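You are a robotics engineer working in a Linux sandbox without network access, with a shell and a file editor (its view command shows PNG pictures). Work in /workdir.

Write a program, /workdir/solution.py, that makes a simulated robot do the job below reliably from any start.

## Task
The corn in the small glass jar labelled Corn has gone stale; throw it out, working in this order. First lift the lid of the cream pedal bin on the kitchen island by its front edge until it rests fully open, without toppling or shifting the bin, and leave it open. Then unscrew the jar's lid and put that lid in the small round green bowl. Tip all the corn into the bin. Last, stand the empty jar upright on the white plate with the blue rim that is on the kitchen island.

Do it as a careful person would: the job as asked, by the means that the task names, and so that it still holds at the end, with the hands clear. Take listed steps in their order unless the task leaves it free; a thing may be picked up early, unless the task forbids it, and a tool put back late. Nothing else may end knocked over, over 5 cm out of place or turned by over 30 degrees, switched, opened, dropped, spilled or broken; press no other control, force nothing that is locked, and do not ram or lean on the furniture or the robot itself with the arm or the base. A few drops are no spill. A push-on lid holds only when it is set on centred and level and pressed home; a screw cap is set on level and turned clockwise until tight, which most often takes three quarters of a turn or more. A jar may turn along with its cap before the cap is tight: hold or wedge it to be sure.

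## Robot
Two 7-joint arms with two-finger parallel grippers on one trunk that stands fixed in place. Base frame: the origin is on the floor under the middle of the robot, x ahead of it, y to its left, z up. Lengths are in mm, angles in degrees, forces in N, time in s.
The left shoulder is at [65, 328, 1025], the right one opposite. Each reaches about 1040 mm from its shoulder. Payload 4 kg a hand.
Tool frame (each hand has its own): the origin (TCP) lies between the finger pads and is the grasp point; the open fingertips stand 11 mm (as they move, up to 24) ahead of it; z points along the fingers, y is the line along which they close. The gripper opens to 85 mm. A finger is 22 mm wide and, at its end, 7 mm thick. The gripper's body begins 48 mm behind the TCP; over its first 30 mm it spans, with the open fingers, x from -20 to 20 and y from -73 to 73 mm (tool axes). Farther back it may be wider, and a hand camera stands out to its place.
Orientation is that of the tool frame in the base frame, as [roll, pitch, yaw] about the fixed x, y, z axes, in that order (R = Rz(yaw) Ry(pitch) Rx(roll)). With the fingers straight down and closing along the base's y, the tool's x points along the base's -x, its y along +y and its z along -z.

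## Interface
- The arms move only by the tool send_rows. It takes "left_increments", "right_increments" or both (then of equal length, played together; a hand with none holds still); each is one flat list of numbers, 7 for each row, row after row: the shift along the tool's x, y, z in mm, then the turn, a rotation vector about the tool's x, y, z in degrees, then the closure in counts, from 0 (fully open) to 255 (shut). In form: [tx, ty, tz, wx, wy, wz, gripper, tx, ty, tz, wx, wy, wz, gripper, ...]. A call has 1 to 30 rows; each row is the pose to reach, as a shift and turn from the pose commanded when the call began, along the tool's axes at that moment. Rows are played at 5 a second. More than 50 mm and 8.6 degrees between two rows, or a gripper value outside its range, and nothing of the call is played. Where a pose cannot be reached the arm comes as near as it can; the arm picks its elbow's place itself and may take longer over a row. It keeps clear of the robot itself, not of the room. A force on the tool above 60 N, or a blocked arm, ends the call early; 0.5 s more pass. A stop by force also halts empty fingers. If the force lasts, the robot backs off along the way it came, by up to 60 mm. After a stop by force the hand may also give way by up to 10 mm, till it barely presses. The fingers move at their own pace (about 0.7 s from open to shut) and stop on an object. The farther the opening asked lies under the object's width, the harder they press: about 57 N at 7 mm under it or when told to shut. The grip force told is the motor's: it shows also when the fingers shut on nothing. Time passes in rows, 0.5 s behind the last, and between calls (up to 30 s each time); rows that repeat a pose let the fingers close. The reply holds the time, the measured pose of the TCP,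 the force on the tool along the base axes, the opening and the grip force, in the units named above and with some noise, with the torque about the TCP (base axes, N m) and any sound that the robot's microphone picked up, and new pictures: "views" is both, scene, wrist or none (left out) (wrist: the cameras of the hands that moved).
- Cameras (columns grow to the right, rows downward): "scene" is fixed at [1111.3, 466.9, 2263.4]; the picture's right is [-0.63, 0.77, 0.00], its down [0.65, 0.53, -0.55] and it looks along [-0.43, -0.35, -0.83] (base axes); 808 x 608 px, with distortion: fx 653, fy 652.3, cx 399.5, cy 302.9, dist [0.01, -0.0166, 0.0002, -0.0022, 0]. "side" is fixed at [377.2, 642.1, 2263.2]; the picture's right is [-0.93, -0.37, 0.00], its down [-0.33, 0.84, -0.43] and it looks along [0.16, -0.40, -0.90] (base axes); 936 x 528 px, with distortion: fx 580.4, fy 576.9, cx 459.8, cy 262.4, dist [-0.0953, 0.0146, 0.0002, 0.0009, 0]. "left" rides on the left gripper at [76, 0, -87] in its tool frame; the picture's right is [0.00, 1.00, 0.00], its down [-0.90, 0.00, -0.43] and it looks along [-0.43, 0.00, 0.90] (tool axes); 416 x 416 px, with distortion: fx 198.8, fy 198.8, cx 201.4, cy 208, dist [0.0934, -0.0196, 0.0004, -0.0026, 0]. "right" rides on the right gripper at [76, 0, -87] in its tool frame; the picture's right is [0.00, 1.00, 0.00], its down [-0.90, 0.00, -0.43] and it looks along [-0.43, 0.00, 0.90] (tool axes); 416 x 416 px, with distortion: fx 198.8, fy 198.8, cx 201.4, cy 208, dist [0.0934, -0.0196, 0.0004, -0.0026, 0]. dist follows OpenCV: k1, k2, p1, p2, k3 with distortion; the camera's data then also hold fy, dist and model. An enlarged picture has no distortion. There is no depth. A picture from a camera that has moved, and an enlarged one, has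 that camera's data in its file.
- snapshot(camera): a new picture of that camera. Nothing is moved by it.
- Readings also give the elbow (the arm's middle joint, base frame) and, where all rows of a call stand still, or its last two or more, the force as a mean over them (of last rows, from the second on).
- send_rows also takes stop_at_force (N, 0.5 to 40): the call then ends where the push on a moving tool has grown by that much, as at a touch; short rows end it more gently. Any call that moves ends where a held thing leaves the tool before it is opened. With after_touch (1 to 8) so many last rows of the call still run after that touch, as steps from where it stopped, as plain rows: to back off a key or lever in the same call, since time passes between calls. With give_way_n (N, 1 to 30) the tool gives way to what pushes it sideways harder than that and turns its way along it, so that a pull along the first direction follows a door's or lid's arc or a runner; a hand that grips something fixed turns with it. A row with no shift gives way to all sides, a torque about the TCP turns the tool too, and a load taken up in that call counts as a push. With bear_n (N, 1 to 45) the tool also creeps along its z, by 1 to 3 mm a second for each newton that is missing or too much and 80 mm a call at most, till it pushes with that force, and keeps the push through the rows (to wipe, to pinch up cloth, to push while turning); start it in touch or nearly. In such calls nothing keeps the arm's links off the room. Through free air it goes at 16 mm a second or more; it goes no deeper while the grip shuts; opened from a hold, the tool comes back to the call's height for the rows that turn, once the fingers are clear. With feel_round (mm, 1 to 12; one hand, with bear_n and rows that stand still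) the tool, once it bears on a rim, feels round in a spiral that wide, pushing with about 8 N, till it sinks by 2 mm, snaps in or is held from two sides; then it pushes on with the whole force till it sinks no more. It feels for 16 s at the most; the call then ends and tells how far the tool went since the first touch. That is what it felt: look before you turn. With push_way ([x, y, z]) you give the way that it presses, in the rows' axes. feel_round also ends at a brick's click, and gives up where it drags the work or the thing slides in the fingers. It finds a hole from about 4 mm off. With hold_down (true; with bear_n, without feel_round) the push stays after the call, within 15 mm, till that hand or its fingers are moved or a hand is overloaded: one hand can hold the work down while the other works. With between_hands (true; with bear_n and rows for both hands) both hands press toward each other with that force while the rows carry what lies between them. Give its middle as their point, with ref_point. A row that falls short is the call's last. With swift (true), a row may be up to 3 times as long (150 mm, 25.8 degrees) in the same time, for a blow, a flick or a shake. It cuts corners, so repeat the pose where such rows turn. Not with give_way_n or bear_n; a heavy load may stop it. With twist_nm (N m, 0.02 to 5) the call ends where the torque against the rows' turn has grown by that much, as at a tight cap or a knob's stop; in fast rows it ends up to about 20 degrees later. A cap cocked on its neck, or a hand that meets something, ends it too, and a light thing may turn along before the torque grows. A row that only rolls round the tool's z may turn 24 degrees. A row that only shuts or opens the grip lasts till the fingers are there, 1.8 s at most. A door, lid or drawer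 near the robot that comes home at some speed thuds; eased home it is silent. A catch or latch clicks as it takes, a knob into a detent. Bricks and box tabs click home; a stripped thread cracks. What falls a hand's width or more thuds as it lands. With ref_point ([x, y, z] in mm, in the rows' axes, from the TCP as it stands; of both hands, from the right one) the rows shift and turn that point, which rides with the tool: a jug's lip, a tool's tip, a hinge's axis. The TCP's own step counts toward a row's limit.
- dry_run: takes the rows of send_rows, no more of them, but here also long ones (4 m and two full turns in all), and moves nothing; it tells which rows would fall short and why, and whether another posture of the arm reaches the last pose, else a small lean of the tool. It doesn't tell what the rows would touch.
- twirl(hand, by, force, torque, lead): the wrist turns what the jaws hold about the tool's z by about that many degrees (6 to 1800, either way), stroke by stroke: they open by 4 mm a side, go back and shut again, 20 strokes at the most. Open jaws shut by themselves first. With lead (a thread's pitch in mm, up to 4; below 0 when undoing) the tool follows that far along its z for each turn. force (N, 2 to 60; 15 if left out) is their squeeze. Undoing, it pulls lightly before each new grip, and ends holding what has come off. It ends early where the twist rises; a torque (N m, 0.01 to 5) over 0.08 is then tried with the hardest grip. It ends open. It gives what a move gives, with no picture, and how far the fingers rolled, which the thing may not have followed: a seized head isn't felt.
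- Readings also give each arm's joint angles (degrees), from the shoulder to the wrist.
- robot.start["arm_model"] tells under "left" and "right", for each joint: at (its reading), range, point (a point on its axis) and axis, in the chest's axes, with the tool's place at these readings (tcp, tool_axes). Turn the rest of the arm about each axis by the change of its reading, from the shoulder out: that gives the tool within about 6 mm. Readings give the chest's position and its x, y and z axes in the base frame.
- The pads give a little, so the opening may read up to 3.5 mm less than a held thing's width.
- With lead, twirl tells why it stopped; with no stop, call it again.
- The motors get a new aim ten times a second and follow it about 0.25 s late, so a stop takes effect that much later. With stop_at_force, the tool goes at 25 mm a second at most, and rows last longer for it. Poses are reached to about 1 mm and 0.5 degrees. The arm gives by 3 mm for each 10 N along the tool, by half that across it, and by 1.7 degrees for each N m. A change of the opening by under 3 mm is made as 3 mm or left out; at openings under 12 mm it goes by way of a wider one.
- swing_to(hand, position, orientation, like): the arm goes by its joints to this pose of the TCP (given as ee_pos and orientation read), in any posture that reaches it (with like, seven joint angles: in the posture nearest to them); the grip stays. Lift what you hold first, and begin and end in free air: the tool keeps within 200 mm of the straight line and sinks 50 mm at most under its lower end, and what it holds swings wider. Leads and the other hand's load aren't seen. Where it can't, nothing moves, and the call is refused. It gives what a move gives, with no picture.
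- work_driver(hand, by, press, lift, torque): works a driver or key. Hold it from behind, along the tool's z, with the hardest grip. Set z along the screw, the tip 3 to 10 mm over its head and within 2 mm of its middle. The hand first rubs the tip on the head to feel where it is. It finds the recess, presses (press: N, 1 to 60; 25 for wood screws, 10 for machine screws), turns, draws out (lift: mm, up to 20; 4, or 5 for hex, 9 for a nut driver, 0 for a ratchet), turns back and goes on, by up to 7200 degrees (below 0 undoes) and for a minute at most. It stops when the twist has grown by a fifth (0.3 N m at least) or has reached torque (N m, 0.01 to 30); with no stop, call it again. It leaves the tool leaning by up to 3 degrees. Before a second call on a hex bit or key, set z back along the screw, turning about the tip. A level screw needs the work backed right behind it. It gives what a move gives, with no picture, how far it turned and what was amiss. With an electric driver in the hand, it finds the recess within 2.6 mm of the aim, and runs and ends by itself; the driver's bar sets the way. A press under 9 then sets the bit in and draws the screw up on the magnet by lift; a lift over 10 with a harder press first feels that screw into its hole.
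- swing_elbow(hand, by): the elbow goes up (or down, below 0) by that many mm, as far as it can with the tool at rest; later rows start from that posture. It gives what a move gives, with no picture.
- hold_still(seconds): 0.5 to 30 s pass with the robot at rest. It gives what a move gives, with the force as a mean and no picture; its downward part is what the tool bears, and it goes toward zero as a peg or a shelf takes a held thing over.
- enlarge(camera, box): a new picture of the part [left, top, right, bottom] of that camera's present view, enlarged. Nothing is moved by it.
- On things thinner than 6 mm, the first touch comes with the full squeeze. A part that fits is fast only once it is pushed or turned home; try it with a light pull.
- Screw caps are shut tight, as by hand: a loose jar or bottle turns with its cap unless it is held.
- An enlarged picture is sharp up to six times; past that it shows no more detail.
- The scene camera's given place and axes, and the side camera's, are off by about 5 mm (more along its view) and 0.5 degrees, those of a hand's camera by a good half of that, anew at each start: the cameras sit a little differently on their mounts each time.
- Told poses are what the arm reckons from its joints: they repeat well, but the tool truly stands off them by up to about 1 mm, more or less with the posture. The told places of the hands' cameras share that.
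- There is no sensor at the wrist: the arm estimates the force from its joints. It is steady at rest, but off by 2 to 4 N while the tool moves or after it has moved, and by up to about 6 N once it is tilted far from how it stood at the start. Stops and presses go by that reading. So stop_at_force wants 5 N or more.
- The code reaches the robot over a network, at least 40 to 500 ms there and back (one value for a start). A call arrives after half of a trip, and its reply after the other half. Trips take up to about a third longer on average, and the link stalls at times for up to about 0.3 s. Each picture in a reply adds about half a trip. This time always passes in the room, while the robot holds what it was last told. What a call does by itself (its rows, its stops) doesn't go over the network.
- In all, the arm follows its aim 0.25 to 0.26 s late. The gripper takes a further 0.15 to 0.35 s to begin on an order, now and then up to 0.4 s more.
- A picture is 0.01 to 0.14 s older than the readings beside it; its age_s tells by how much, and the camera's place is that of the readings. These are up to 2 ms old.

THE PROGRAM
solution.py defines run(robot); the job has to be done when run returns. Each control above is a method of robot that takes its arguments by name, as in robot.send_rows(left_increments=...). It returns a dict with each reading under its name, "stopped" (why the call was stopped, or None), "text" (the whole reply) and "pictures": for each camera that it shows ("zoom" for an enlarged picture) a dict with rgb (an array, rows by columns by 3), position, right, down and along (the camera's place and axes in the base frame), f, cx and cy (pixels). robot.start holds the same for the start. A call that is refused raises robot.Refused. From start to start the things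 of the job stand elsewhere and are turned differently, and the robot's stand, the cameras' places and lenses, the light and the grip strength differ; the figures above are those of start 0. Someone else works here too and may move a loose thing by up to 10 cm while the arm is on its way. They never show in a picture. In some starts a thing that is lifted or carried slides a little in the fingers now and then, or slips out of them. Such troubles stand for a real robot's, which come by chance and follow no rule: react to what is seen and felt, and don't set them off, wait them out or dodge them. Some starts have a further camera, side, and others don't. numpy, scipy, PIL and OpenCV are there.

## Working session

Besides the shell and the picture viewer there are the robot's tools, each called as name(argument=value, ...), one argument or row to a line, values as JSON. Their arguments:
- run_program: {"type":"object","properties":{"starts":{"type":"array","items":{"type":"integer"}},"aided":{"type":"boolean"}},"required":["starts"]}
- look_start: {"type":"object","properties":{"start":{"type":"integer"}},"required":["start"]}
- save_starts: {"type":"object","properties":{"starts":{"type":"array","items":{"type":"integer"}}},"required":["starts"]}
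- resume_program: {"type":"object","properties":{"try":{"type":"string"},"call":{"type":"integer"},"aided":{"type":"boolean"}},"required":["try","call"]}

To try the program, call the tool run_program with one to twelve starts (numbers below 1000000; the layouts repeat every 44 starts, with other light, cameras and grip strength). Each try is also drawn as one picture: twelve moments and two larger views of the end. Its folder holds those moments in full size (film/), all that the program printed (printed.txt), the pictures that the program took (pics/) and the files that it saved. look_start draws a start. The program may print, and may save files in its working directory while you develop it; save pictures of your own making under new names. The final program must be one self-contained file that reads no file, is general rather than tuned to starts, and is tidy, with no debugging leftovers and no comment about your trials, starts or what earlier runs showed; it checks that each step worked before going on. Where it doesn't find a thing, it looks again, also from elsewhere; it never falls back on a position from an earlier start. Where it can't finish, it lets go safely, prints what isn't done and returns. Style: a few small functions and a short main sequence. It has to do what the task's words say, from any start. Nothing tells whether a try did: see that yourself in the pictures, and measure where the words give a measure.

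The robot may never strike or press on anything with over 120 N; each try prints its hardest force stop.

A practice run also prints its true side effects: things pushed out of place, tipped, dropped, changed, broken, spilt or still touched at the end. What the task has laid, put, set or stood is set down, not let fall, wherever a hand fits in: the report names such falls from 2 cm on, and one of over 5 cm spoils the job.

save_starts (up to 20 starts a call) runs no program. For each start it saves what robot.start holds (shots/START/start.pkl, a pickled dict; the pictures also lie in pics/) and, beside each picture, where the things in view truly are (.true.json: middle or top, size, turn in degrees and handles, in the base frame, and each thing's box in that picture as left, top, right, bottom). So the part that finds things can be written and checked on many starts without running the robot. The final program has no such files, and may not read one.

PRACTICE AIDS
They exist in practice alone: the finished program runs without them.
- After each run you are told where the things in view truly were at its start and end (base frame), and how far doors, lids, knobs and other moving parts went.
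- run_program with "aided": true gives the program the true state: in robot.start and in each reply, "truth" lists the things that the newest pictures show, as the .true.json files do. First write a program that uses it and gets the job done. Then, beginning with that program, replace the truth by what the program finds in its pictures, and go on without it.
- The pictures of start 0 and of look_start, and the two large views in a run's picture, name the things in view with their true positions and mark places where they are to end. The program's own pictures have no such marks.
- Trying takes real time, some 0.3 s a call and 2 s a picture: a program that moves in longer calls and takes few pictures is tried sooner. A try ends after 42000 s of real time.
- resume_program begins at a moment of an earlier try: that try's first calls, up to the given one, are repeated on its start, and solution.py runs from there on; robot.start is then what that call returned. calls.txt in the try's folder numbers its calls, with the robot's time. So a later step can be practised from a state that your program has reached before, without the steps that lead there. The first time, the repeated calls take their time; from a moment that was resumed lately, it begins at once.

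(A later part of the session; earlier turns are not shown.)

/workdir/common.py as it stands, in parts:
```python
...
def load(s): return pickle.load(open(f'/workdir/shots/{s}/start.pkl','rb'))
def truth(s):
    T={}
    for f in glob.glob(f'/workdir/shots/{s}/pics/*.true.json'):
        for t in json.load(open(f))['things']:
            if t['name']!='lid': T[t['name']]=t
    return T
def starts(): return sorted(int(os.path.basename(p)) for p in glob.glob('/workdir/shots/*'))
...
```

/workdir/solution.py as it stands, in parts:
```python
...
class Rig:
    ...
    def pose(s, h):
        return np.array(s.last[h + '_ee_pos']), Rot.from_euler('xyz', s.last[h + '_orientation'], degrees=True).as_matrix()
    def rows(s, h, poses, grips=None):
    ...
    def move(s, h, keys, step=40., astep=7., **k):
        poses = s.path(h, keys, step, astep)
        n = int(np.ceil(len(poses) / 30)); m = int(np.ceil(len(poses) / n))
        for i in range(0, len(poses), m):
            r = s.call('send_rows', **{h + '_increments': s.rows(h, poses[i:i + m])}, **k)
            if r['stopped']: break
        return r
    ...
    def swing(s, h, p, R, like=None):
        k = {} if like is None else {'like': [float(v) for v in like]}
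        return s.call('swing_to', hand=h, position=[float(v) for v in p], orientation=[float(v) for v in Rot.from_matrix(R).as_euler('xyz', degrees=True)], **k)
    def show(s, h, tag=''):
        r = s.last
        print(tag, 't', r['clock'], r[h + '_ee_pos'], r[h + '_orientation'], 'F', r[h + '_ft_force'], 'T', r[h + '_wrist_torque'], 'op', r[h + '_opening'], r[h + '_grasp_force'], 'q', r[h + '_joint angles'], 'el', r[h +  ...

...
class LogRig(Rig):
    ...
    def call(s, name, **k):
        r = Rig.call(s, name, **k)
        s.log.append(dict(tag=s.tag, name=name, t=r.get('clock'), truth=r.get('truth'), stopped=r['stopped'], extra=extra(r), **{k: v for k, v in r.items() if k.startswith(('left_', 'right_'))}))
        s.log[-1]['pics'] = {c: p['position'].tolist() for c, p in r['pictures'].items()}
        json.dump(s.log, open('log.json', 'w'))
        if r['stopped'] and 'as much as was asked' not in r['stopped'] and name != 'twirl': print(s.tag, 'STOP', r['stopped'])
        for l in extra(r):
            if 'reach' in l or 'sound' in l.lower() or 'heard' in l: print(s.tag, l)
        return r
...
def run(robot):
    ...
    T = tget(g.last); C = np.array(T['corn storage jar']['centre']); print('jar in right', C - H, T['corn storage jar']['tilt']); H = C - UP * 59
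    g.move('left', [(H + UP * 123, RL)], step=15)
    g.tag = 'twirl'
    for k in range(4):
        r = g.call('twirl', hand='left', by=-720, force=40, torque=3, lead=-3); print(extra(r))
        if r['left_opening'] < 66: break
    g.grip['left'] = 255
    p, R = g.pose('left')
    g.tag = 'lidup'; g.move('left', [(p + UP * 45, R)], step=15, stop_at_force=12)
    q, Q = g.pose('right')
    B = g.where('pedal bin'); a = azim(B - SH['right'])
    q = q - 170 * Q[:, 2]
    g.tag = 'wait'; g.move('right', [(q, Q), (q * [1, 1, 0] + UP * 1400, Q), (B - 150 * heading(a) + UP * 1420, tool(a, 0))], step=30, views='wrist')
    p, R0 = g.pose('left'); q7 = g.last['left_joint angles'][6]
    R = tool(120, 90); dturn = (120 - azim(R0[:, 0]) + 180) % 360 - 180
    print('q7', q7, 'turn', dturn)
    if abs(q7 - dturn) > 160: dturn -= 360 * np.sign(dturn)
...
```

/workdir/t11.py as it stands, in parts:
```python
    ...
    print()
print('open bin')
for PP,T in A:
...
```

```bash
cd /workdir; cat > main.py <<'E'
"""Throws out the corn: opens the pedal bin, unscrews the jar, puts its lid in the bowl, tips the
corn into the bin and stands the jar on the plate.

Millimetres and degrees, base frame. The place of a thing is the middle of its foot, and a pose is
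(place, axes). Things are found by laying their known outlines over the pictures.
"""
import warnings

import cv2
import numpy as np
from numpy.linalg import norm
from scipy.spatial.transform import Rotation

UP, FLAT = np.array([0., 0., 1.]), np.array([1., 1., 0.])
COUNTER = 940.                                  # height of the island's top
WORKSPACE = np.array([700., 150., COUNTER])     # middle of what the arms can reach of it
HANDOVER = np.array([380., 330., 1010.])        # where the jar's foot hangs while both hands hold it
JAR_WIDTH, JAR_TOP, JAR_NECK, JAR_GRASP = 76., 121., 99., 62.
LID_WIDTH, LID_HEIGHT = 64.6, 18.
BIN_RADIUS, BIN_HINGE, BIN_TAB = 126., 349., 136.


class Stuck(Exception):
    """A step cannot be finished."""


class Slipped(Stuck):
    """What a hand held has left it."""


# ---------------------------------------------------------------- geometry

def heading(angle):
    return np.array([np.cos(np.radians(angle)), np.sin(np.radians(angle)), 0.])


def azimuth(vector):
    return np.degrees(np.arctan2(vector[1], vector[0]))


def about_z(angle):
    return Rotation.from_rotvec(UP * np.radians(angle)).as_matrix()


def tool(head, pitch, roll=0.):
    """Tool axes with the fingers toward head and down by pitch; at roll 0 the camera is on top."""
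    z = heading(head) * np.cos(np.radians(pitch)) - UP * np.sin(np.radians(pitch))
    y = heading(head - 90)
    return np.column_stack([np.cross(y, z), y, z]) @ about_z(roll)


def at_height(place, z):
    return place[:3] * FLAT + UP * z


def segments(points):
    return np.stack([points[:-1], points[1:]], 1)


def line(start, end, count):
    return segments(np.linspace(start, end, count + 1))


def ring(radius, z, count=32, middle=0., half=180.):
    angles = np.linspace(middle - half, middle + half, count + 1)
    return segments(np.array([radius * heading(angle) + UP * z for angle in angles]))


def disc(radius, z, count=30):
    return np.array([radius * np.sqrt((k + .5) / count) * heading(137.5 * k) + UP * z for k in range(count)])


def bin_lid_frame(bin_, angle):
    """Hinge, direction to the tab and upper normal of the bin's lid; bin_ is (x, y, z, heading of its back)."""
    back, angle = heading(bin_[3]), np.radians(angle)
    return (bin_[:3] + BIN_RADIUS * back + BIN_HINGE * UP,
            UP * np.sin(angle) - back * np.cos(angle), UP * np.cos(angle) + back * np.sin(angle))


# ---------------------------------------------------------------- matching shapes to pictures

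def project(pic, points):
    """Columns and rows at which points show in a picture."""
    axes = np.float32([pic['right'], pic['down'], pic['along']])
    x, y, z = np.moveaxis((np.float32(points) - np.float32(pic['position'])) @ axes.T, -1, 0)
    x, y = x / np.maximum(z, 1), y / np.maximum(z, 1)
    k1, k2, p1, p2, k3 = pic.get('dist', [0] * 5)
    r2 = np.minimum(x * x + y * y, 2.6)
    gain = 1 + r2 * (k1 + r2 * (k2 + r2 * k3)) + 2 * (p1 * y + p2 * x)
    return np.float32([pic['f'] * (x * gain + p2 * r2) + pic['cx'],
                       pic.get('fy', pic['f']) * (y * gain + p1 * r2) + pic['cy']])


def sample(image, pixels):
    return cv2.remap(image, *np.clip(pixels, -9, 9999), cv2.INTER_LINEAR)


def blur(image, sigma):
    return cv2.GaussianBlur(np.float32(image), (0, 0), sigma)


def prepared(pic, shift=0.):
    """A picture with its edge directions and colour maps; shift corrects the camera's place."""
    rgb = np.ascontiguousarray(pic['rgb'], np.uint8)
    lab = blur(cv2.cvtColor(rgb, cv2.COLOR_RGB2LAB), .7)
    gx, gy = cv2.Sobel(lab, -1, 1, 0) / 8, cv2.Sobel(lab, -1, 0, 1) / 8
    xx, yy, xy = (gx * gx).sum(2), (gy * gy).sum(2), (gx * gy).sum(2)
    edges = 1.4 * np.dstack([yy - xx, -2 * xy]) / (xx + yy + blur(xx + yy, 2.5) + 8)[..., None]
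    r, g, b = np.moveaxis(blur(rgb, .8), 2, 0)
    return dict(pic, position=np.asarray(pic['position']) + shift, edges=edges,
                light=lab[..., 0].copy(), blue=(b - r) / (r + g + b + 30),
                yellow=np.float32((r > 1.13 * g) & (g - b > .28 * r) & (r > 45)))


def edge_score(pic, outlines, slack):
    """For each outline (segments in space), how well edges run along it, to within slack."""
    distance = norm(outlines[len(outlines) // 2].mean((0, 1)) - pic['position'])
    start, end = project(pic, outlines[:, :, 0]), project(pic, outlines[:, :, 1])
    edges = sample(blur(pic['edges'], .5 + .5 * slack * pic['f'] / distance), (start + end) / 2)
    du, dv = end - start
    along = edges[..., 0] * (du * du - dv * dv) + edges[..., 1] * 2 * du * dv
    return (along / (du * du + dv * dv + 1e-6)).mean(1)


def colour(pic, name, places, points):
    return sample(pic[name], project(pic, places[:, None] + np.float32(points)))


def grid(middle, span, step):
    axes = [m + step * np.arange(-(s // step), s // step + 1) for m, s in zip(middle, span)]
    return np.float32(np.stack(np.meshgrid(*axes), -1).reshape(-1, len(axes)))


def search(score, guess, span, step, least):
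    """Where score(candidates, slack) is highest within span of guess; None if it stays under least."""
    candidates = grid(guess, span, step)
    coarse, peaks = score(candidates, step), []
    for _ in range(3):
        best, fine = candidates[np.argmax(coarse)], step
        coarse[norm(candidates - best, axis=1) < 3 * step] = -1
        while fine > .4:
            fine /= 2
            near = grid(best, np.minimum(span, 3 * fine), fine)
            scores = score(near, fine)
            best = near[np.argmax(scores)]
        peaks.append((scores.max(), best))
    value, best = max(peaks, key=lambda peak: peak[0])
    return best.astype(float) if value >= least else None


def fit(pic, outline, guess, span, step, least, weight=lambda places: 1):
    """Where an outline fits best; weight(places) favours those with the right colours."""
    def score(places, slack):
        return edge_score(pic, places[:, None, None] + np.float32(outline), slack) * weight(places)
    return search(score, guess, span, max(step, max(span) / 80), least)


# ---------------------------------------------------------------- finding things

def find_fingers(pic, place, axes):
    """Where the camera sees the TCP of its own open gripper."""
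    half = np.concatenate([line([-12, 43, -22], [-12, 43, 5], 6), line([-7, 43, 10.6], [8, 43, 10.6], 4),
                           line([10, 44, 10.1], [10, 49, 10.1], 4), line([18.5, 30.5, -48.3], [18.5, 21, -58.5], 4),
                           line([18.5, 12, -53.3], [18.5, 7, -53.3], 2)])
    return fit(pic, np.concatenate([half, half * [1, -1, 1]]) @ axes.T, place, (10, 10, 12), 1.5, .35)


def find_bin_top(pic, guess, span):
    place = fit(pic, ring(BIN_RADIUS, BIN_HINGE + 1, 40), guess[:3], (span, span, 0), 6, .4)
    return None if place is None else np.append(place, azimuth(place))


def find_bin_side(pic, guess, span):
    """The bin from close by: its flanks and dark band give the place, the lid's tab the heading."""
    place = guess[:3]
    for reach in (span, 12):
        view = (pic['position'] - place) * FLAT
        side = np.degrees(np.arccos(min(122.4 / norm(view), 1)))
        flanks = [122.4 * heading(azimuth(view) + sign * side) for sign in (-1, 1)]
        outline = np.concatenate([ring(122, 337, 14, azimuth(view), 50), ring(124, 345.5, 6, azimuth(view), 50)]
                                 + [line(flank + 215 * UP, flank + 325 * UP, 8) for flank in flanks])
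        place = fit(pic, outline, place, (reach, reach, 0), 5, .25)
        if place is None:
            return None
    tab = np.concatenate([line([-143, -33, z], [-143, 33, z], 4) for z in (351, 356)]
                         + [line([-141, y, 353.5], [-125, y, 353.5], 4) for y in (-36, 36)])
    back = search(lambda angles, slack: edge_score(pic, np.array([place + tab @ about_z(a).T for a, in angles]), slack),
                  [azimuth(-view)], [65], 1, .2)
    return None if back is None else np.append(place, back)


def bin_lid_outline(bin_, angle):
    hinge, out, normal = bin_lid_frame(bin_, angle)
    return hinge + BIN_RADIUS * out + ring(124, -2, 40) @ np.array([out, np.cross(normal, out), normal])


def bin_lid_angle(pic, bin_):
    angle = search(lambda angles, slack: edge_score(pic, np.array([bin_lid_outline(bin_, a) for a, in angles]), 2 * slack),
                   [60], [40], 1, .3)
    return 0. if angle is None else angle[0]


def find_open_bin(pic, guess, span):
    place = fit(pic, bin_lid_outline(guess, 94) - guess[:3], guess[:3], (span, span, 0), 6, .3)
    return None if place is None else np.append(place, guess[3])


def lid_outline(pic, place, top):
    return np.concatenate([ring(LID_WIDTH / 2, top, 24),
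                           ring(LID_WIDTH / 2, top - LID_HEIGHT, 8, azimuth(pic['position'] - place), 65)])


def find_jar(pic, guess, span):
    """The standing jar that has corn at its bottom and a lid that is not yellow."""
    def corn(places):
        inside = colour(pic, 'yellow', places, disc(27, 23)).mean(1)
        return np.minimum(inside / .3, 1) * (1 - colour(pic, 'yellow', places, disc(26, JAR_TOP)).mean(1))
    return fit(pic, lid_outline(pic, guess, JAR_TOP), guess, (span, span, 0), 4, .28, corn)


def find_held_jar(pic, guess):
    return fit(pic, lid_outline(pic, guess, JAR_TOP), guess, (15, 15, 15), 3, .33)


def find_neck(pic, guess, span):
    """The open jar, by the metal ring round its neck."""
    return fit(pic, np.concatenate([ring(28.5, JAR_NECK + 1), ring(32.5, JAR_NECK)]), guess, span, 3, .25)


def find_bowl(pic, guess, span):
    def pale(places):
        inside, outside = (colour(pic, 'light', places, ring(radius, 41, 24)[:, 0]) for radius in (60, 78))
        return np.minimum((inside > outside + 15).mean(1) / .5, 1)
    return fit(pic, ring(69, 41, 40), guess, (span, span, 0), 5, .28, pale)


def find_plate(pic, guess, span):
    def blue_rim(places, slack):
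        inside, rim, outside = (colour(pic, 'blue', places, ring(radius, 16, 40)[:, 0]) for radius in (78, 91, 104))
        return np.clip((rim - np.maximum(inside, outside)) / .12, -.3, 1).mean(1)
    return search(blue_rim, guess, (span, span, 0), max(4, span / 80), .15)


def shows_corn(pic, jar):
    return colour(pic, 'yellow', jar[None], disc(33, 7, 600)).sum() > 3


# ---------------------------------------------------------------- the arms

class Arm:
    """One arm with its gripper and its camera."""

    def __init__(self, robot, readings, side):
        self.robot, self.readings, self.side = robot, readings, side
        self.shoulder = np.array([65., 328. if side == 'left' else -328., 1025.])
        self.closure, self.holds = 0, None
        place, axes = self.pose()
        seen = find_fingers(prepared(robot.start['pictures'][side]), place, axes)
        self.mount_error = np.zeros(3) if seen is None else axes.T @ (place - seen)

    def read(self, name):
        return self.readings[f'{self.side}_{name}']

    def pose(self):
        return np.array(self.read('ee_pos')), Rotation.from_euler('xyz', self.read('orientation'), True).as_matrix()

    def look(self):
        return prepared(self.robot.snapshot(camera=self.side)['pictures'][self.side], self.pose()[1] @ self.mount_error)

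    def call(self, name, **arguments):
        """Runs a control, and returns why it stopped early, if it did."""
        reply = getattr(self.robot, name)(**arguments)
        self.readings.update(reply)
        if self.holds and self.read('opening') < 45:
            lost, self.holds = self.holds, None
            raise Slipped(f'the {lost} slipped out of the {self.side} hand')
        return reply['stopped']

    def rows(self, poses, **options):
        place, axes = self.pose()
        rows = [[*axes.T @ (p - place), *Rotation.from_matrix(axes.T @ a).as_rotvec(True), self.closure] for p, a in poses]
        return self.call('send_rows', **{f'{self.side}_increments': np.ravel(rows).tolist()}, **options)

    def move(self, *goals, step=35., feel=None):
        """Goes straight through the poses. With feel it stops at that force, and returns True if it did."""
        (place, axes), poses = self.pose(), []
        for goal, goal_axes in goals:
            spin = Rotation.from_matrix(axes.T @ goal_axes).as_rotvec()
            count = int(max(norm(goal - place) / step, np.degrees(norm(spin)) / 7.5)) + 1
            poses += [(place + (goal - place) * t, axes @ Rotation.from_rotvec(spin * t).as_matrix())
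                      for t in np.arange(1, count + 1) / count]
            place, axes = goal, goal_axes
        for part in np.array_split(np.arange(len(poses)), (len(poses) + 29) // 30):
            stopped = self.rows([poses[i] for i in part], **({'stop_at_force': feel} if feel else {}))
            if stopped and feel:
                return True
            if stopped:
                raise Stuck(f'the {self.side} arm was stopped: {stopped}')
            (place, axes), (goal, goal_axes) = self.pose(), poses[part[-1]]
            if norm(place - goal) > 8 or norm(axes - goal_axes) > .1:
                raise Stuck(f'the {self.side} arm cannot reach {goal.round()}')
        return False

    def shift(self, offset, **options):
        place, axes = self.pose()
        return self.move((place + offset, axes), **options)

    def swing(self, place, axes, like):
        with warnings.catch_warnings(action='ignore'):
            angles = Rotation.from_matrix(axes).as_euler('xyz', True)
        stopped = self.call('swing_to', hand=self.side, position=place.tolist(), orientation=angles.tolist(), like=like)
        if stopped:
            raise Stuck(f'the {self.side} arm was stopped: {stopped}')

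    def open(self, width=85.):
        self.closure, self.holds = round(255 - 3 * width), None
        self.rows([self.pose()])

    def grasp(self, name, width):
        """Shuts the fingers; True if something of about that width is between them."""
        self.open(0)
        self.holds = name if abs(self.read('opening') - width + 1) < 4 else None
        return self.holds is not None


def views(arm, *poses):
    """Pictures from one place after another: the hand camera at each pose, then the fixed cameras."""
    for pose in poses:
        arm.move(pose)
        yield arm.look()
    yield from fixed_views(arm.robot)


def fixed_views(robot):
    for camera in ('scene', 'side'):
        if camera in robot.start['pictures']:
            yield prepared(robot.snapshot(camera=camera)['pictures'][camera])


def seek(name, find, guess, span, *sources):
    for source in sources:
        for pic in source:
            place = find(pic, guess, span)
            if place is not None:
                return place
    raise Stuck(f'the {name} is not to be seen')


def close_in(arm, name, find, place, stages, tolerance):
    """Goes through the poses stages(place), the last one gently, and looks again at each. Starts over where
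    the thing is not as expected. Returns its place and whether the last move ended at a touch."""
    count = len(stages(place))
    for _ in range(6):
        for stage in range(count):
            touched = arm.move(stages(place)[stage], step=20 if stage else 35, feel=6 if stage == count - 1 else None)
            seen = find(arm.look(), place, 120)
            if seen is None or norm(seen - place) > tolerance:
                break
            place = seen
        else:
            return place, touched
        if stage:
            arm.move(*stages(place)[stage - 1::-1], step=20)
        if seen is None:
            first, axes = stages(place)[0]
            others = [(first + offset, axes) for offset in (0, 50 * UP - 40 * axes[:, 2], 50 * UP + 50 * axes[:, 1])]
            seen = seek(name, find, place, 200, views(arm, *others))
        place = seen
    raise Stuck(f'the hand cannot be lined up with the {name}')


# ---------------------------------------------------------------- the steps

def under_tab(arm, bin_, angle):
    """The pose in which the shut fingertips bear the bin's lid under its tab, open by angle."""
    hinge, out, normal = bin_lid_frame(bin_, angle)
    head = np.clip(azimuth(bin_[:3] - BIN_TAB * heading(bin_[3]) - arm.shoulder) + 35, bin_[3] - 45, bin_[3])
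    axes = tool(head + angle / 9, -max(angle, 0) / 3.6, 180)
    thickness = 1 + 11 * abs(axes[:, 0] @ normal) + 7 * abs(axes[:, 1] @ normal)
    return hinge + (BIN_RADIUS + BIN_TAB) * out - thickness * normal - 24 * axes[:, 2], axes


def open_bin(left):
    def stages(bin_):
        place, axes = under_tab(left, bin_, -3)
        head = azimuth(axes[:, 2])
        return [(place - 100 * axes[:, 2] + 130 * UP, tool(head, 25, 180)), (place - 70 * axes[:, 2], axes)]

    start, axes = left.pose()
    raised = [(at_height(start, z), tool(head, pitch, 180)) for z, head, pitch in ((1400, 0, 45), (1450, -30, 45))]
    bin_ = seek('bin', find_bin_top, WORKSPACE, 500, fixed_views(left.robot), views(left, *raised))
    left.move((at_height(left.pose()[0], 1250), left.pose()[1]))
    angle = 0
    for _ in range(3):
        if angle == 0:
            bin_, _ = close_in(left, 'bin', find_bin_side, bin_, stages, 6)
        place, axes = under_tab(left, bin_, angle - 3)
        left.open(0)
        left.move((place - 70 * axes[:, 2], axes))
        if not left.move((place, axes), feel=6):
            arc = [a for a in [*np.linspace(0, 88, 24), 90, 92, 93.5, 94.5, 95] if a >= angle - 3]
            left.move(*[under_tab(left, bin_, a) for a in arc], step=45)
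        left.shift(-150 * left.pose()[1][:, 2])
        left.open()
        left.move((at_height(bin_, 1440) + 264 * heading(bin_[3] + 105), tool(bin_[3] - 35, 20, 180)))
        angle = bin_lid_angle(left.look(), bin_)
        if angle > 91:
            return bin_
    raise Stuck("the bin's lid does not stay fully open")


def pick_jar(left, jar):
    """Lifts the jar by its lid."""
    def stages(place):
        axes = tool(azimuth(place - left.shoulder), 65, 180)
        return [(place + (JAR_TOP - 2) * UP - gap * axes[:, 2], axes) for gap in (120, 60, 0)]

    jar, touched = close_in(left, 'corn jar', find_jar, jar, stages, 6)
    if touched or not left.grasp('jar', LID_WIDTH):
        raise Slipped('the fingers did not get round the jar')
    left.shift(135 * UP, step=20)


def hand_over(left, right, bin_):
    """Finds the jar, and passes it from the left hand to the right one, which takes it round the glass."""
    lookouts = [(np.array([x, bin_[1] + dy, z]), tool(head, 70, 180))
                for x, dy, z, head in ((400, 330, 1230, 10), (480, 380, 1280, 10), (400, 280, 1280, 35))]
    side = tool(75, 0)
    waiting = HANDOVER + JAR_GRASP * UP - 200 * side[:, 2]
    left.move(lookouts[0])
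    right.swing(waiting, side, like=[30, 41, -20, 131, 15, -67, 17])
    for _ in range(7):
        try:
            pick_jar(left, seek('corn jar', find_jar, at_height(lookouts[0][0], COUNTER) + [200, 0, 0], 350, views(left, *lookouts)))
            left.move(*[(HANDOVER + (JAR_TOP - 2 + rise) * UP, tool(-15, 65, 180)) for rise in (65, 0)], step=25)
            jar = find_held_jar(left.look(), HANDOVER)
            if jar is None:
                raise Stuck('the jar does not hang right in the left hand')
            right.move((jar + JAR_GRASP * UP - 70 * side[:, 2], side))
            right.move((jar + JAR_GRASP * UP, side), feel=10)
            if not right.grasp('jar', JAR_WIDTH):
                raise Stuck('the right hand has no hold on the jar')
            left.open()
            return jar
        except Slipped:
            left.open()
            left.move((at_height(left.pose()[0], 1230), left.pose()[1]))
    raise Stuck('the jar cannot be held')


def unscrew(left, right, jar):
    over = tool(-10, 90, 180)
    left.shift(50 * UP)
    for force in (40, 60, 60):
        left.move((jar + (JAR_TOP + 47) * UP, over))
        seen = [place for place in (find_held_jar(arm.look(), jar) for arm in (left, right)) if place is not None]
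        if not seen:
            raise Stuck("the jar's lid is not to be seen")
        jar = np.mean(seen, 0)
        left.move((jar + (JAR_TOP + 2.5) * UP, over), feel=10)
        left.call('twirl', hand='left', by=-720, force=force, torque=3, lead=-3)
        if left.grasp('lid', LID_WIDTH) and not left.shift(45 * UP, feel=12):
            return
        left.open()
        left.shift(45 * UP)
    raise Stuck('the lid does not come off')


def wait_at_bin(right, bin_):
    """Takes the open jar, upright, out from under the left hand and up to the bin's rim."""
    place, axes = right.pose()
    place, head = place - 170 * axes[:, 2], azimuth(bin_[:3] - right.shoulder)
    right.move((place, axes), (at_height(place, 1400), axes),
               (at_height(bin_, 1420) - 150 * heading(head), tool(head, 0)), step=30)


def lid_to_bowl(left):
    def stages(place):
        return [(place + z * UP, axes) for z in (200, 85, 12)]

    place, axes = left.pose()
    turn = (120 - azimuth(axes[:, 0]) + 180) % 360 - 180
    if abs(left.read('joint angles')[6] - turn) > 160:
        turn -= 360 * np.sign(turn)
    left.move(*[(place, about_z(turn * k / 4) @ axes) for k in (1, 2, 3, 4)])
    axes = tool(120, 90)
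    lookouts = [(place + offset, axes) for offset in ([0, 0, 0], [20, 100, 30], [-20, -120, 30])]
    bowl = seek('bowl', find_bowl, at_height(place, COUNTER) + [100, 0, 0], 320, views(left, *lookouts))
    bowl, touched = close_in(left, 'bowl', find_bowl, bowl, stages, 10)
    if not touched:
        raise Stuck("the lid did not come to rest on the bowl's bottom")
    left.open(74)
    left.move((bowl + 150 * UP, axes))
    pic = left.look()
    lid = fit(pic, ring(LID_WIDTH / 2, 24), bowl, (30, 30, 6), 3, .25)
    left.open()
    left.move((at_height(left.pose()[0], 1150), axes), (np.array([330., 450., 1150.]), axes))
    if lid is None:
        raise Stuck('the lid is not to be seen in the bowl')


def held_jar(right):
    """The jar's place, as the right hand holds it upright."""
    place, axes = right.pose()
    guess = place - (JAR_GRASP + 4) * UP
    seen = find_neck(right.look(), guess, (15, 15, 18))
    return guess if seen is None else seen


def pour(right, bin_):
    def tipped(roll):
        axes = tool(azimuth(bin_[:3] - right.shoulder), 0, -roll)
        return at_height(bin_, 1385) - 10 * heading(bin_[3]) - 58 * axes[:, 0] * FLAT, axes

    place, axes = right.pose()
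    bin_ = seek('open bin', find_open_bin, bin_, 130, views(right, (place, axes), (place + 40 * UP, axes)))
    right.move(tipped(0), step=30)
    for _ in range(3):
        right.move(*map(tipped, [*range(7, 70, 7), *np.arange(70, 140, 3.5), *range(140, 181, 5)]))
        right.move(*map(tipped, np.linspace(173, 0, 25)))
        if not shows_corn(right.look(), held_jar(right)):
            return
    raise Stuck('some corn stays in the jar')


def stand_on_plate(right):
    def stages(place):
        axes = tool(azimuth(place - right.shoulder), 0)
        grasp = place + axes @ hold
        return [(grasp - gap * axes[:, 2] + z * UP, axes) for gap, z in ((200, 70), (100, 45), (0, 45), (0, -12))]

    place, axes = right.pose()
    hold = axes.T @ (place - held_jar(right))
    lookouts = [(place - 150 * axes[:, 2], tool(head, 30)) for head in (10, -20)]
    plate = seek('plate', find_plate, WORKSPACE, 600, fixed_views(right.robot), views(right, *lookouts))
    first, axes = stages(plate)[0]
    right.move((at_height(first, 1385) + 80 * axes[:, 2], axes), step=30)
    plate, touched = close_in(right, 'plate', find_plate, plate, stages, 15)
    if not touched:
        raise Stuck('the jar did not come to rest on the plate')
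    right.open()
    place, axes = right.pose()
    right.move((place - 70 * axes[:, 2] + 10 * UP, axes), (place - 150 * axes[:, 2] + 100 * UP, axes), step=15)
    if find_neck(right.look(), plate + 4 * UP, (35, 35, 0)) is None:
        raise Stuck('the jar is not to be seen upright on the plate')


def run(robot):
    readings = dict(robot.start)
    left, right = Arm(robot, readings, 'left'), Arm(robot, readings, 'right')
    try:
        bin_ = open_bin(left)
        jar = hand_over(left, right, bin_)
        unscrew(left, right, jar)
        wait_at_bin(right, bin_)
        lid_to_bowl(left)
        pour(right, bin_)
        stand_on_plate(right)
    except (Stuck, robot.Refused) as trouble:
        print('Not done:', trouble)
E
cat > dev.py <<'E'


# ======================= development wrapper =======================
import json as _json, sys as _sys, time as _time
_LOG = []; _TXT = open('dev.txt', 'w'); _T = {}
def _say(*a): print(*a, file=_TXT, flush=True)
def _stack():
    f, out = _sys._getframe(2), []
    while f and f.f_code.co_name != 'run':
        out.append(f.f_code.co_name); f = f.f_back
    return [n for n in out[::-1] if n not in ('call', 'rows', '_run', 'inner', '<genexpr>', '<listcomp>')]
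class _Proxy:
    def __init__(s, robot): s._r = robot; s.start = robot.start; s.Refused = robot.Refused; s._note(robot.start); s.n = 0
    def _note(s, r):
        T = r.get('truth') or []
        for t in (T['things'] if isinstance(T, dict) else T): _T[t['name']] = t
    def __getattr__(s, name):
        def inner(**k):
            r = getattr(s._r, name)(**k); s._note(r); s.n += 1
            st = _stack()
            _LOG.append(dict(tag=st[0] if st else '', stack=st, name=name, t=r.get('clock'), truth=r.get('truth'), stopped=r['stopped'],
                             **{k: v for k, v in r.items() if k.startswith(('left_', 'right_'))},
                             pics={c: p['position'].tolist() for c, p in r['pictures'].items()}))
            ex = [l for l in r['text'].split('\n') if not l.startswith(('left_', 'right_', 'chest', 'clock'))]
            odd = [l for l in ex if 'reach' in l or 'sound' in l.lower() or 'heard' in l or name == 'twirl']
            if name != 'snapshot':
                h = k.get('hand') or ('left' if 'left_increments' in k else 'right')
                _say(s.n, '/'.join(st), r.get('clock'), h[0], r[h + '_ee_pos'], 'op', r[h + '_opening'], 'q', [round(q) for q in r[h + '_joint angles']], (r['stopped'] or '')[:60], *odd)
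            return r
        return inner
_search, _val = search, [0]
def search(score, guess, span, step, least):
    best = _search(score, guess, span, step, -9)
    v = float(score(np.float32([best]), .35)[0]); _val.append(round(v, 2))
    return best if v >= least else None
def _watch(fn, thing):
    def inner(pic, *a):
        del _val[:]; t0 = _time.process_time()
        out = fn(pic, *a); t = _T.get(thing); err = ''
        if t and out is not None and 'foot_top_z' in t:
            true = np.array([*t['centre'][:2], t['foot_top_z'][0], t['yaw'] + 90])
            err = (out - true[:len(out)]).round(1) if np.ndim(out) else ''
        if t and 'now' in t: err = t['now']
        _say('     SEE', fn.__name__, 'cam', np.round(pic['position']).astype(int), '->', None if out is None else np.round(out, 1), 'err', err, 'score', list(_val), f'{_time.process_time() - t0:.2f}s')
        return out
    return inner
for _n, _t in dict(find_fingers='', find_bin_top='pedal bin', find_bin_side='pedal bin', bin_lid_angle='pedal bin lid', find_open_bin='pedal bin',
                   find_jar='corn storage jar', find_held_jar='corn storage jar', find_neck='corn storage jar', find_bowl='enamel bowl', find_plate='plate',
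                   shows_corn='', find_lid='', free_spot='').items():
    if _n in globals(): globals()[_n] = _watch(globals()[_n], _t)
_run = run
def run(robot):
    try: _run(_Proxy(robot))
    finally: _json.dump(_LOG, open('log.json', 'w'))
E
cat main.py dev.py > solution.py; python3 --version; python3 -c "import scipy,numpy,cv2;print(scipy.__version__,numpy.__version__,cv2.__version__)"
cat > t12.py <<'E'
import sys; from runlib import allruns,load,truth,starts,np
import main as M,time
np.set_printoptions(precision=1,suppress=True,linewidth=200)
vals=[]; _s=M.search
def search(score,guess,span,step,least):
    b=_s(score,guess,span,step,-9); v=float(score(np.float32([b]),.35)[0]); vals.append(v); return b if v>=least else None
M.search=search
foot=lambda t:np.array([*t['centre'][:2],t['foot_top_z'][0]])
out={}
for s in starts():
    S=load(s);T=truth(s)
    for cam in('scene','side','left'):
        p=M.prepared(S['pictures'][cam])
        for n,f,g,sp in(('pedal bin',M.find_bin_top,M.WORKSPACE,500),('plate',M.find_plate,M.WORKSPACE,600),('enamel bowl',M.find_bowl,np.array([480,330,940.]),320),('corn storage jar',M.find_jar,np.array([600,foot(T['pedal bin'])[1]+330,940.]),350)):
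            if cam=='left' and n!='enamel bowl': continue
            t0=time.time(); r=f(p,g,sp); e=np.nan if r is None else np.linalg.norm(r[:3]-foot(T[n]))
            out.setdefault((n,cam),[]).append([s,e,vals[-1],time.time()-t0])
for k,v in out.items():
    v=np.array(v); ok=v[:,1]<40; wrong=v[:,1]>=40
    print(k,'ok',ok.sum(),'min score %.2f'%v[ok,2].min(),'max err %.0f'%v[ok,1].max(),'none',v[np.isnan(v[:,1]),0].astype(int),'wrong',[(int(a),int(b),round(float(c),2)) for a,b,c,_ in v[wrong]],'t %.2f'%v[:,3].mean())
E
python3 t12.py
```

```text
Python 3.13.15
1.16.1 2.3.5 4.12.0
('pedal bin', 'scene') ok 50 min score 0.53 max err 32 none [] wrong [] t 0.21
('plate', 'scene') ok 50 min score 0.67 max err 19 none [] wrong [] t 0.25
('enamel bowl', 'scene') ok 49 min score 0.37 max err 20 none [] wrong [(25, 436, 0.33)] t 0.20
('corn storage jar', 'scene') ok 45 min score 0.34 max err 27 none [] wrong [(7, 168, 0.38), (19, 170, 0.41), (30, 181, 0.47), (41, 217, 0.52), (88, 253, 0.47)] t 0.27
('pedal bin', 'side') ok 50 min score 0.54 max err 31 none [] wrong [] t 0.19
('plate', 'side') ok 50 min score 0.31 max err 18 none [] wrong [] t 0.24
('enamel bowl', 'side') ok 44 min score 0.29 max err 14 none [] wrong [(6, 232, 0.45), (13, 414, 0.3), (23, 142, 0.32), (27, 325, 0.29), (35, 210, 0.36), (39, 321, 0.33)] t 0.19
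('corn storage jar', 'side') ok 40 min score 0.35 max err 14 none [12 38 89] wrong [(0, 234, 0.42), (2, 205, 0.52), (5, 444, 0.28), (18, 175, 0.52), (20, 167, 0.45), (36, 173, 0.39), (39, 196, 0.3)] t 0.26
('enamel bowl', 'left') ok 50 min score 0.32 max err 8 none [] wrong [] t 0.18
```

run_program(
  starts=[0,22],
  aided=true,
)

```text
start 0: the program ran to its end; ended at 156 s after 100 calls; force stops 0; side effects: island corn is still touched; island corn/cap is still touched; picture: runs/013_start0/film.png
truly, at the start (base frame, mm): pedal bin lid middle [664.0, 211.0, 1303.0], turned to -0.0 degrees (shut 0.0, open 94.0); corn storage jar middle [593.0, 549.0, 999.0], turned -41.0 degrees; enamel bowl middle [435.0, 388.0, 961.0], turned 150.0 degrees; pedal bin middle [665.0, 212.0, 1112.0], turned -45.0 degrees; plate middle [997.0, -126.0, 949.0], turned 174.0 degrees; lid middle [593.0, 549.0, 1052.0], turned -41.0 degrees; pedal middle [559.0, 106.0, 979.0], turned to -0.0 degrees (shut 0.0, open 6.0); lid middle [665.0, 481.0, 1052.0], turned -55.0 degrees; red peas storage jar middle [665.0, 481.0, 999.0], turned -55.0 degrees
truly, at the end (base frame, mm): pedal bin lid middle [769.0, 317.0, 1414.0], turned to 94.0 degrees (shut 0.0, open 94.0); corn storage jar middle [552.0, 111.0, 1417.0], turned -116.0 degrees; enamel bowl middle [436.0, 388.0, 961.0], turned 150.0 degrees; pedal bin middle [665.0, 212.0, 1112.0], turned -45.0 degrees; plate middle [997.0, -126.0, 949.0], turned 174.0 degrees; lid middle [438.0, 386.0, 1130.0], turned -129.0 degrees; lid middle [665.0, 481.0, 1052.0], turned -55.0 degrees; red peas storage jar middle [665.0, 481.0, 999.0], turned -55.0 degrees; pedal middle [559.0, 106.0, 979.0], turned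 to -0.0 degrees (shut 0.0, open 6.0); pestle middle [775.0, 440.0, 961.0], turned -135.0 degrees
truly, parts that move: pedal bin lid turns from 0 (shut) to 94 (open) degrees: -0 at the start, -0 to 94 on the way, 94 at the end; pedal turns from 0 (shut) to 6 (open) degrees: -0 at the start, -0 to -0 on the way, -0 at the end
Not done: the hand cannot be lined up with the bowl

start 22: the program ran to its end; ended at 11 s after 7 calls; force stops 0; side effects: none; picture: runs/013_start22/film.png
truly, at the start (base frame, mm): pedal bin lid middle [664.0, -71.0, 1303.0], turned to -0.0 degrees (shut 0.0, open 94.0); corn storage jar middle [663.0, 338.0, 999.0], turned -138.0 degrees; enamel bowl middle [493.0, 101.0, 961.0], turned 67.0 degrees; pedal bin middle [665.0, -71.0, 1112.0], turned -45.0 degrees; plate middle [908.0, -362.0, 949.0], turned -61.0 degrees; pedal middle [559.0, -177.0, 979.0], turned to -0.0 degrees (shut 0.0, open 6.0); lid middle [663.0, 338.0, 1052.0], turned -138.0 degrees; lid middle [665.0, 198.0, 1052.0], turned -55.0 degrees; red peas storage jar middle [665.0, 198.0, 999.0], turned -55.0 degrees
truly, at the end (base frame, mm): pedal bin lid middle [664.0, -71.0, 1303.0], turned to -0.0 degrees (shut 0.0, open 94.0); corn storage jar middle [663.0, 338.0, 999.0], turned -138.0 degrees; enamel bowl middle [493.0, 101.0, 961.0], turned 67.0 degrees; pedal bin middle [665.0, -71.0, 1112.0], turned -45.0 degrees; plate middle [908.0, -362.0, 949.0], turned -61.0 degrees; pedal middle [559.0, -177.0, 979.0], turned to -0.0 degrees (shut 0.0, open 6.0); lid middle [665.0, 198.0, 1052.0], turned -55.0 degrees; lid middle [663.0, 338.0, 1052.0], turned -138.0 degrees; red peas storage jar middle [665.0, 198.0, 999.0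], turned -55.0 degrees
truly, parts that move: pedal bin lid turns from 0 (shut) to 94 (open) degrees: -0 at the start, -0 to -0 on the way, -0 at the end; pedal turns from 0 (shut) to 6 (open) degrees: -0 at the start, -0 to -0 on the way, -0 at the end
Not done: the left arm cannot reach [ 561.  167. 1393.]
```

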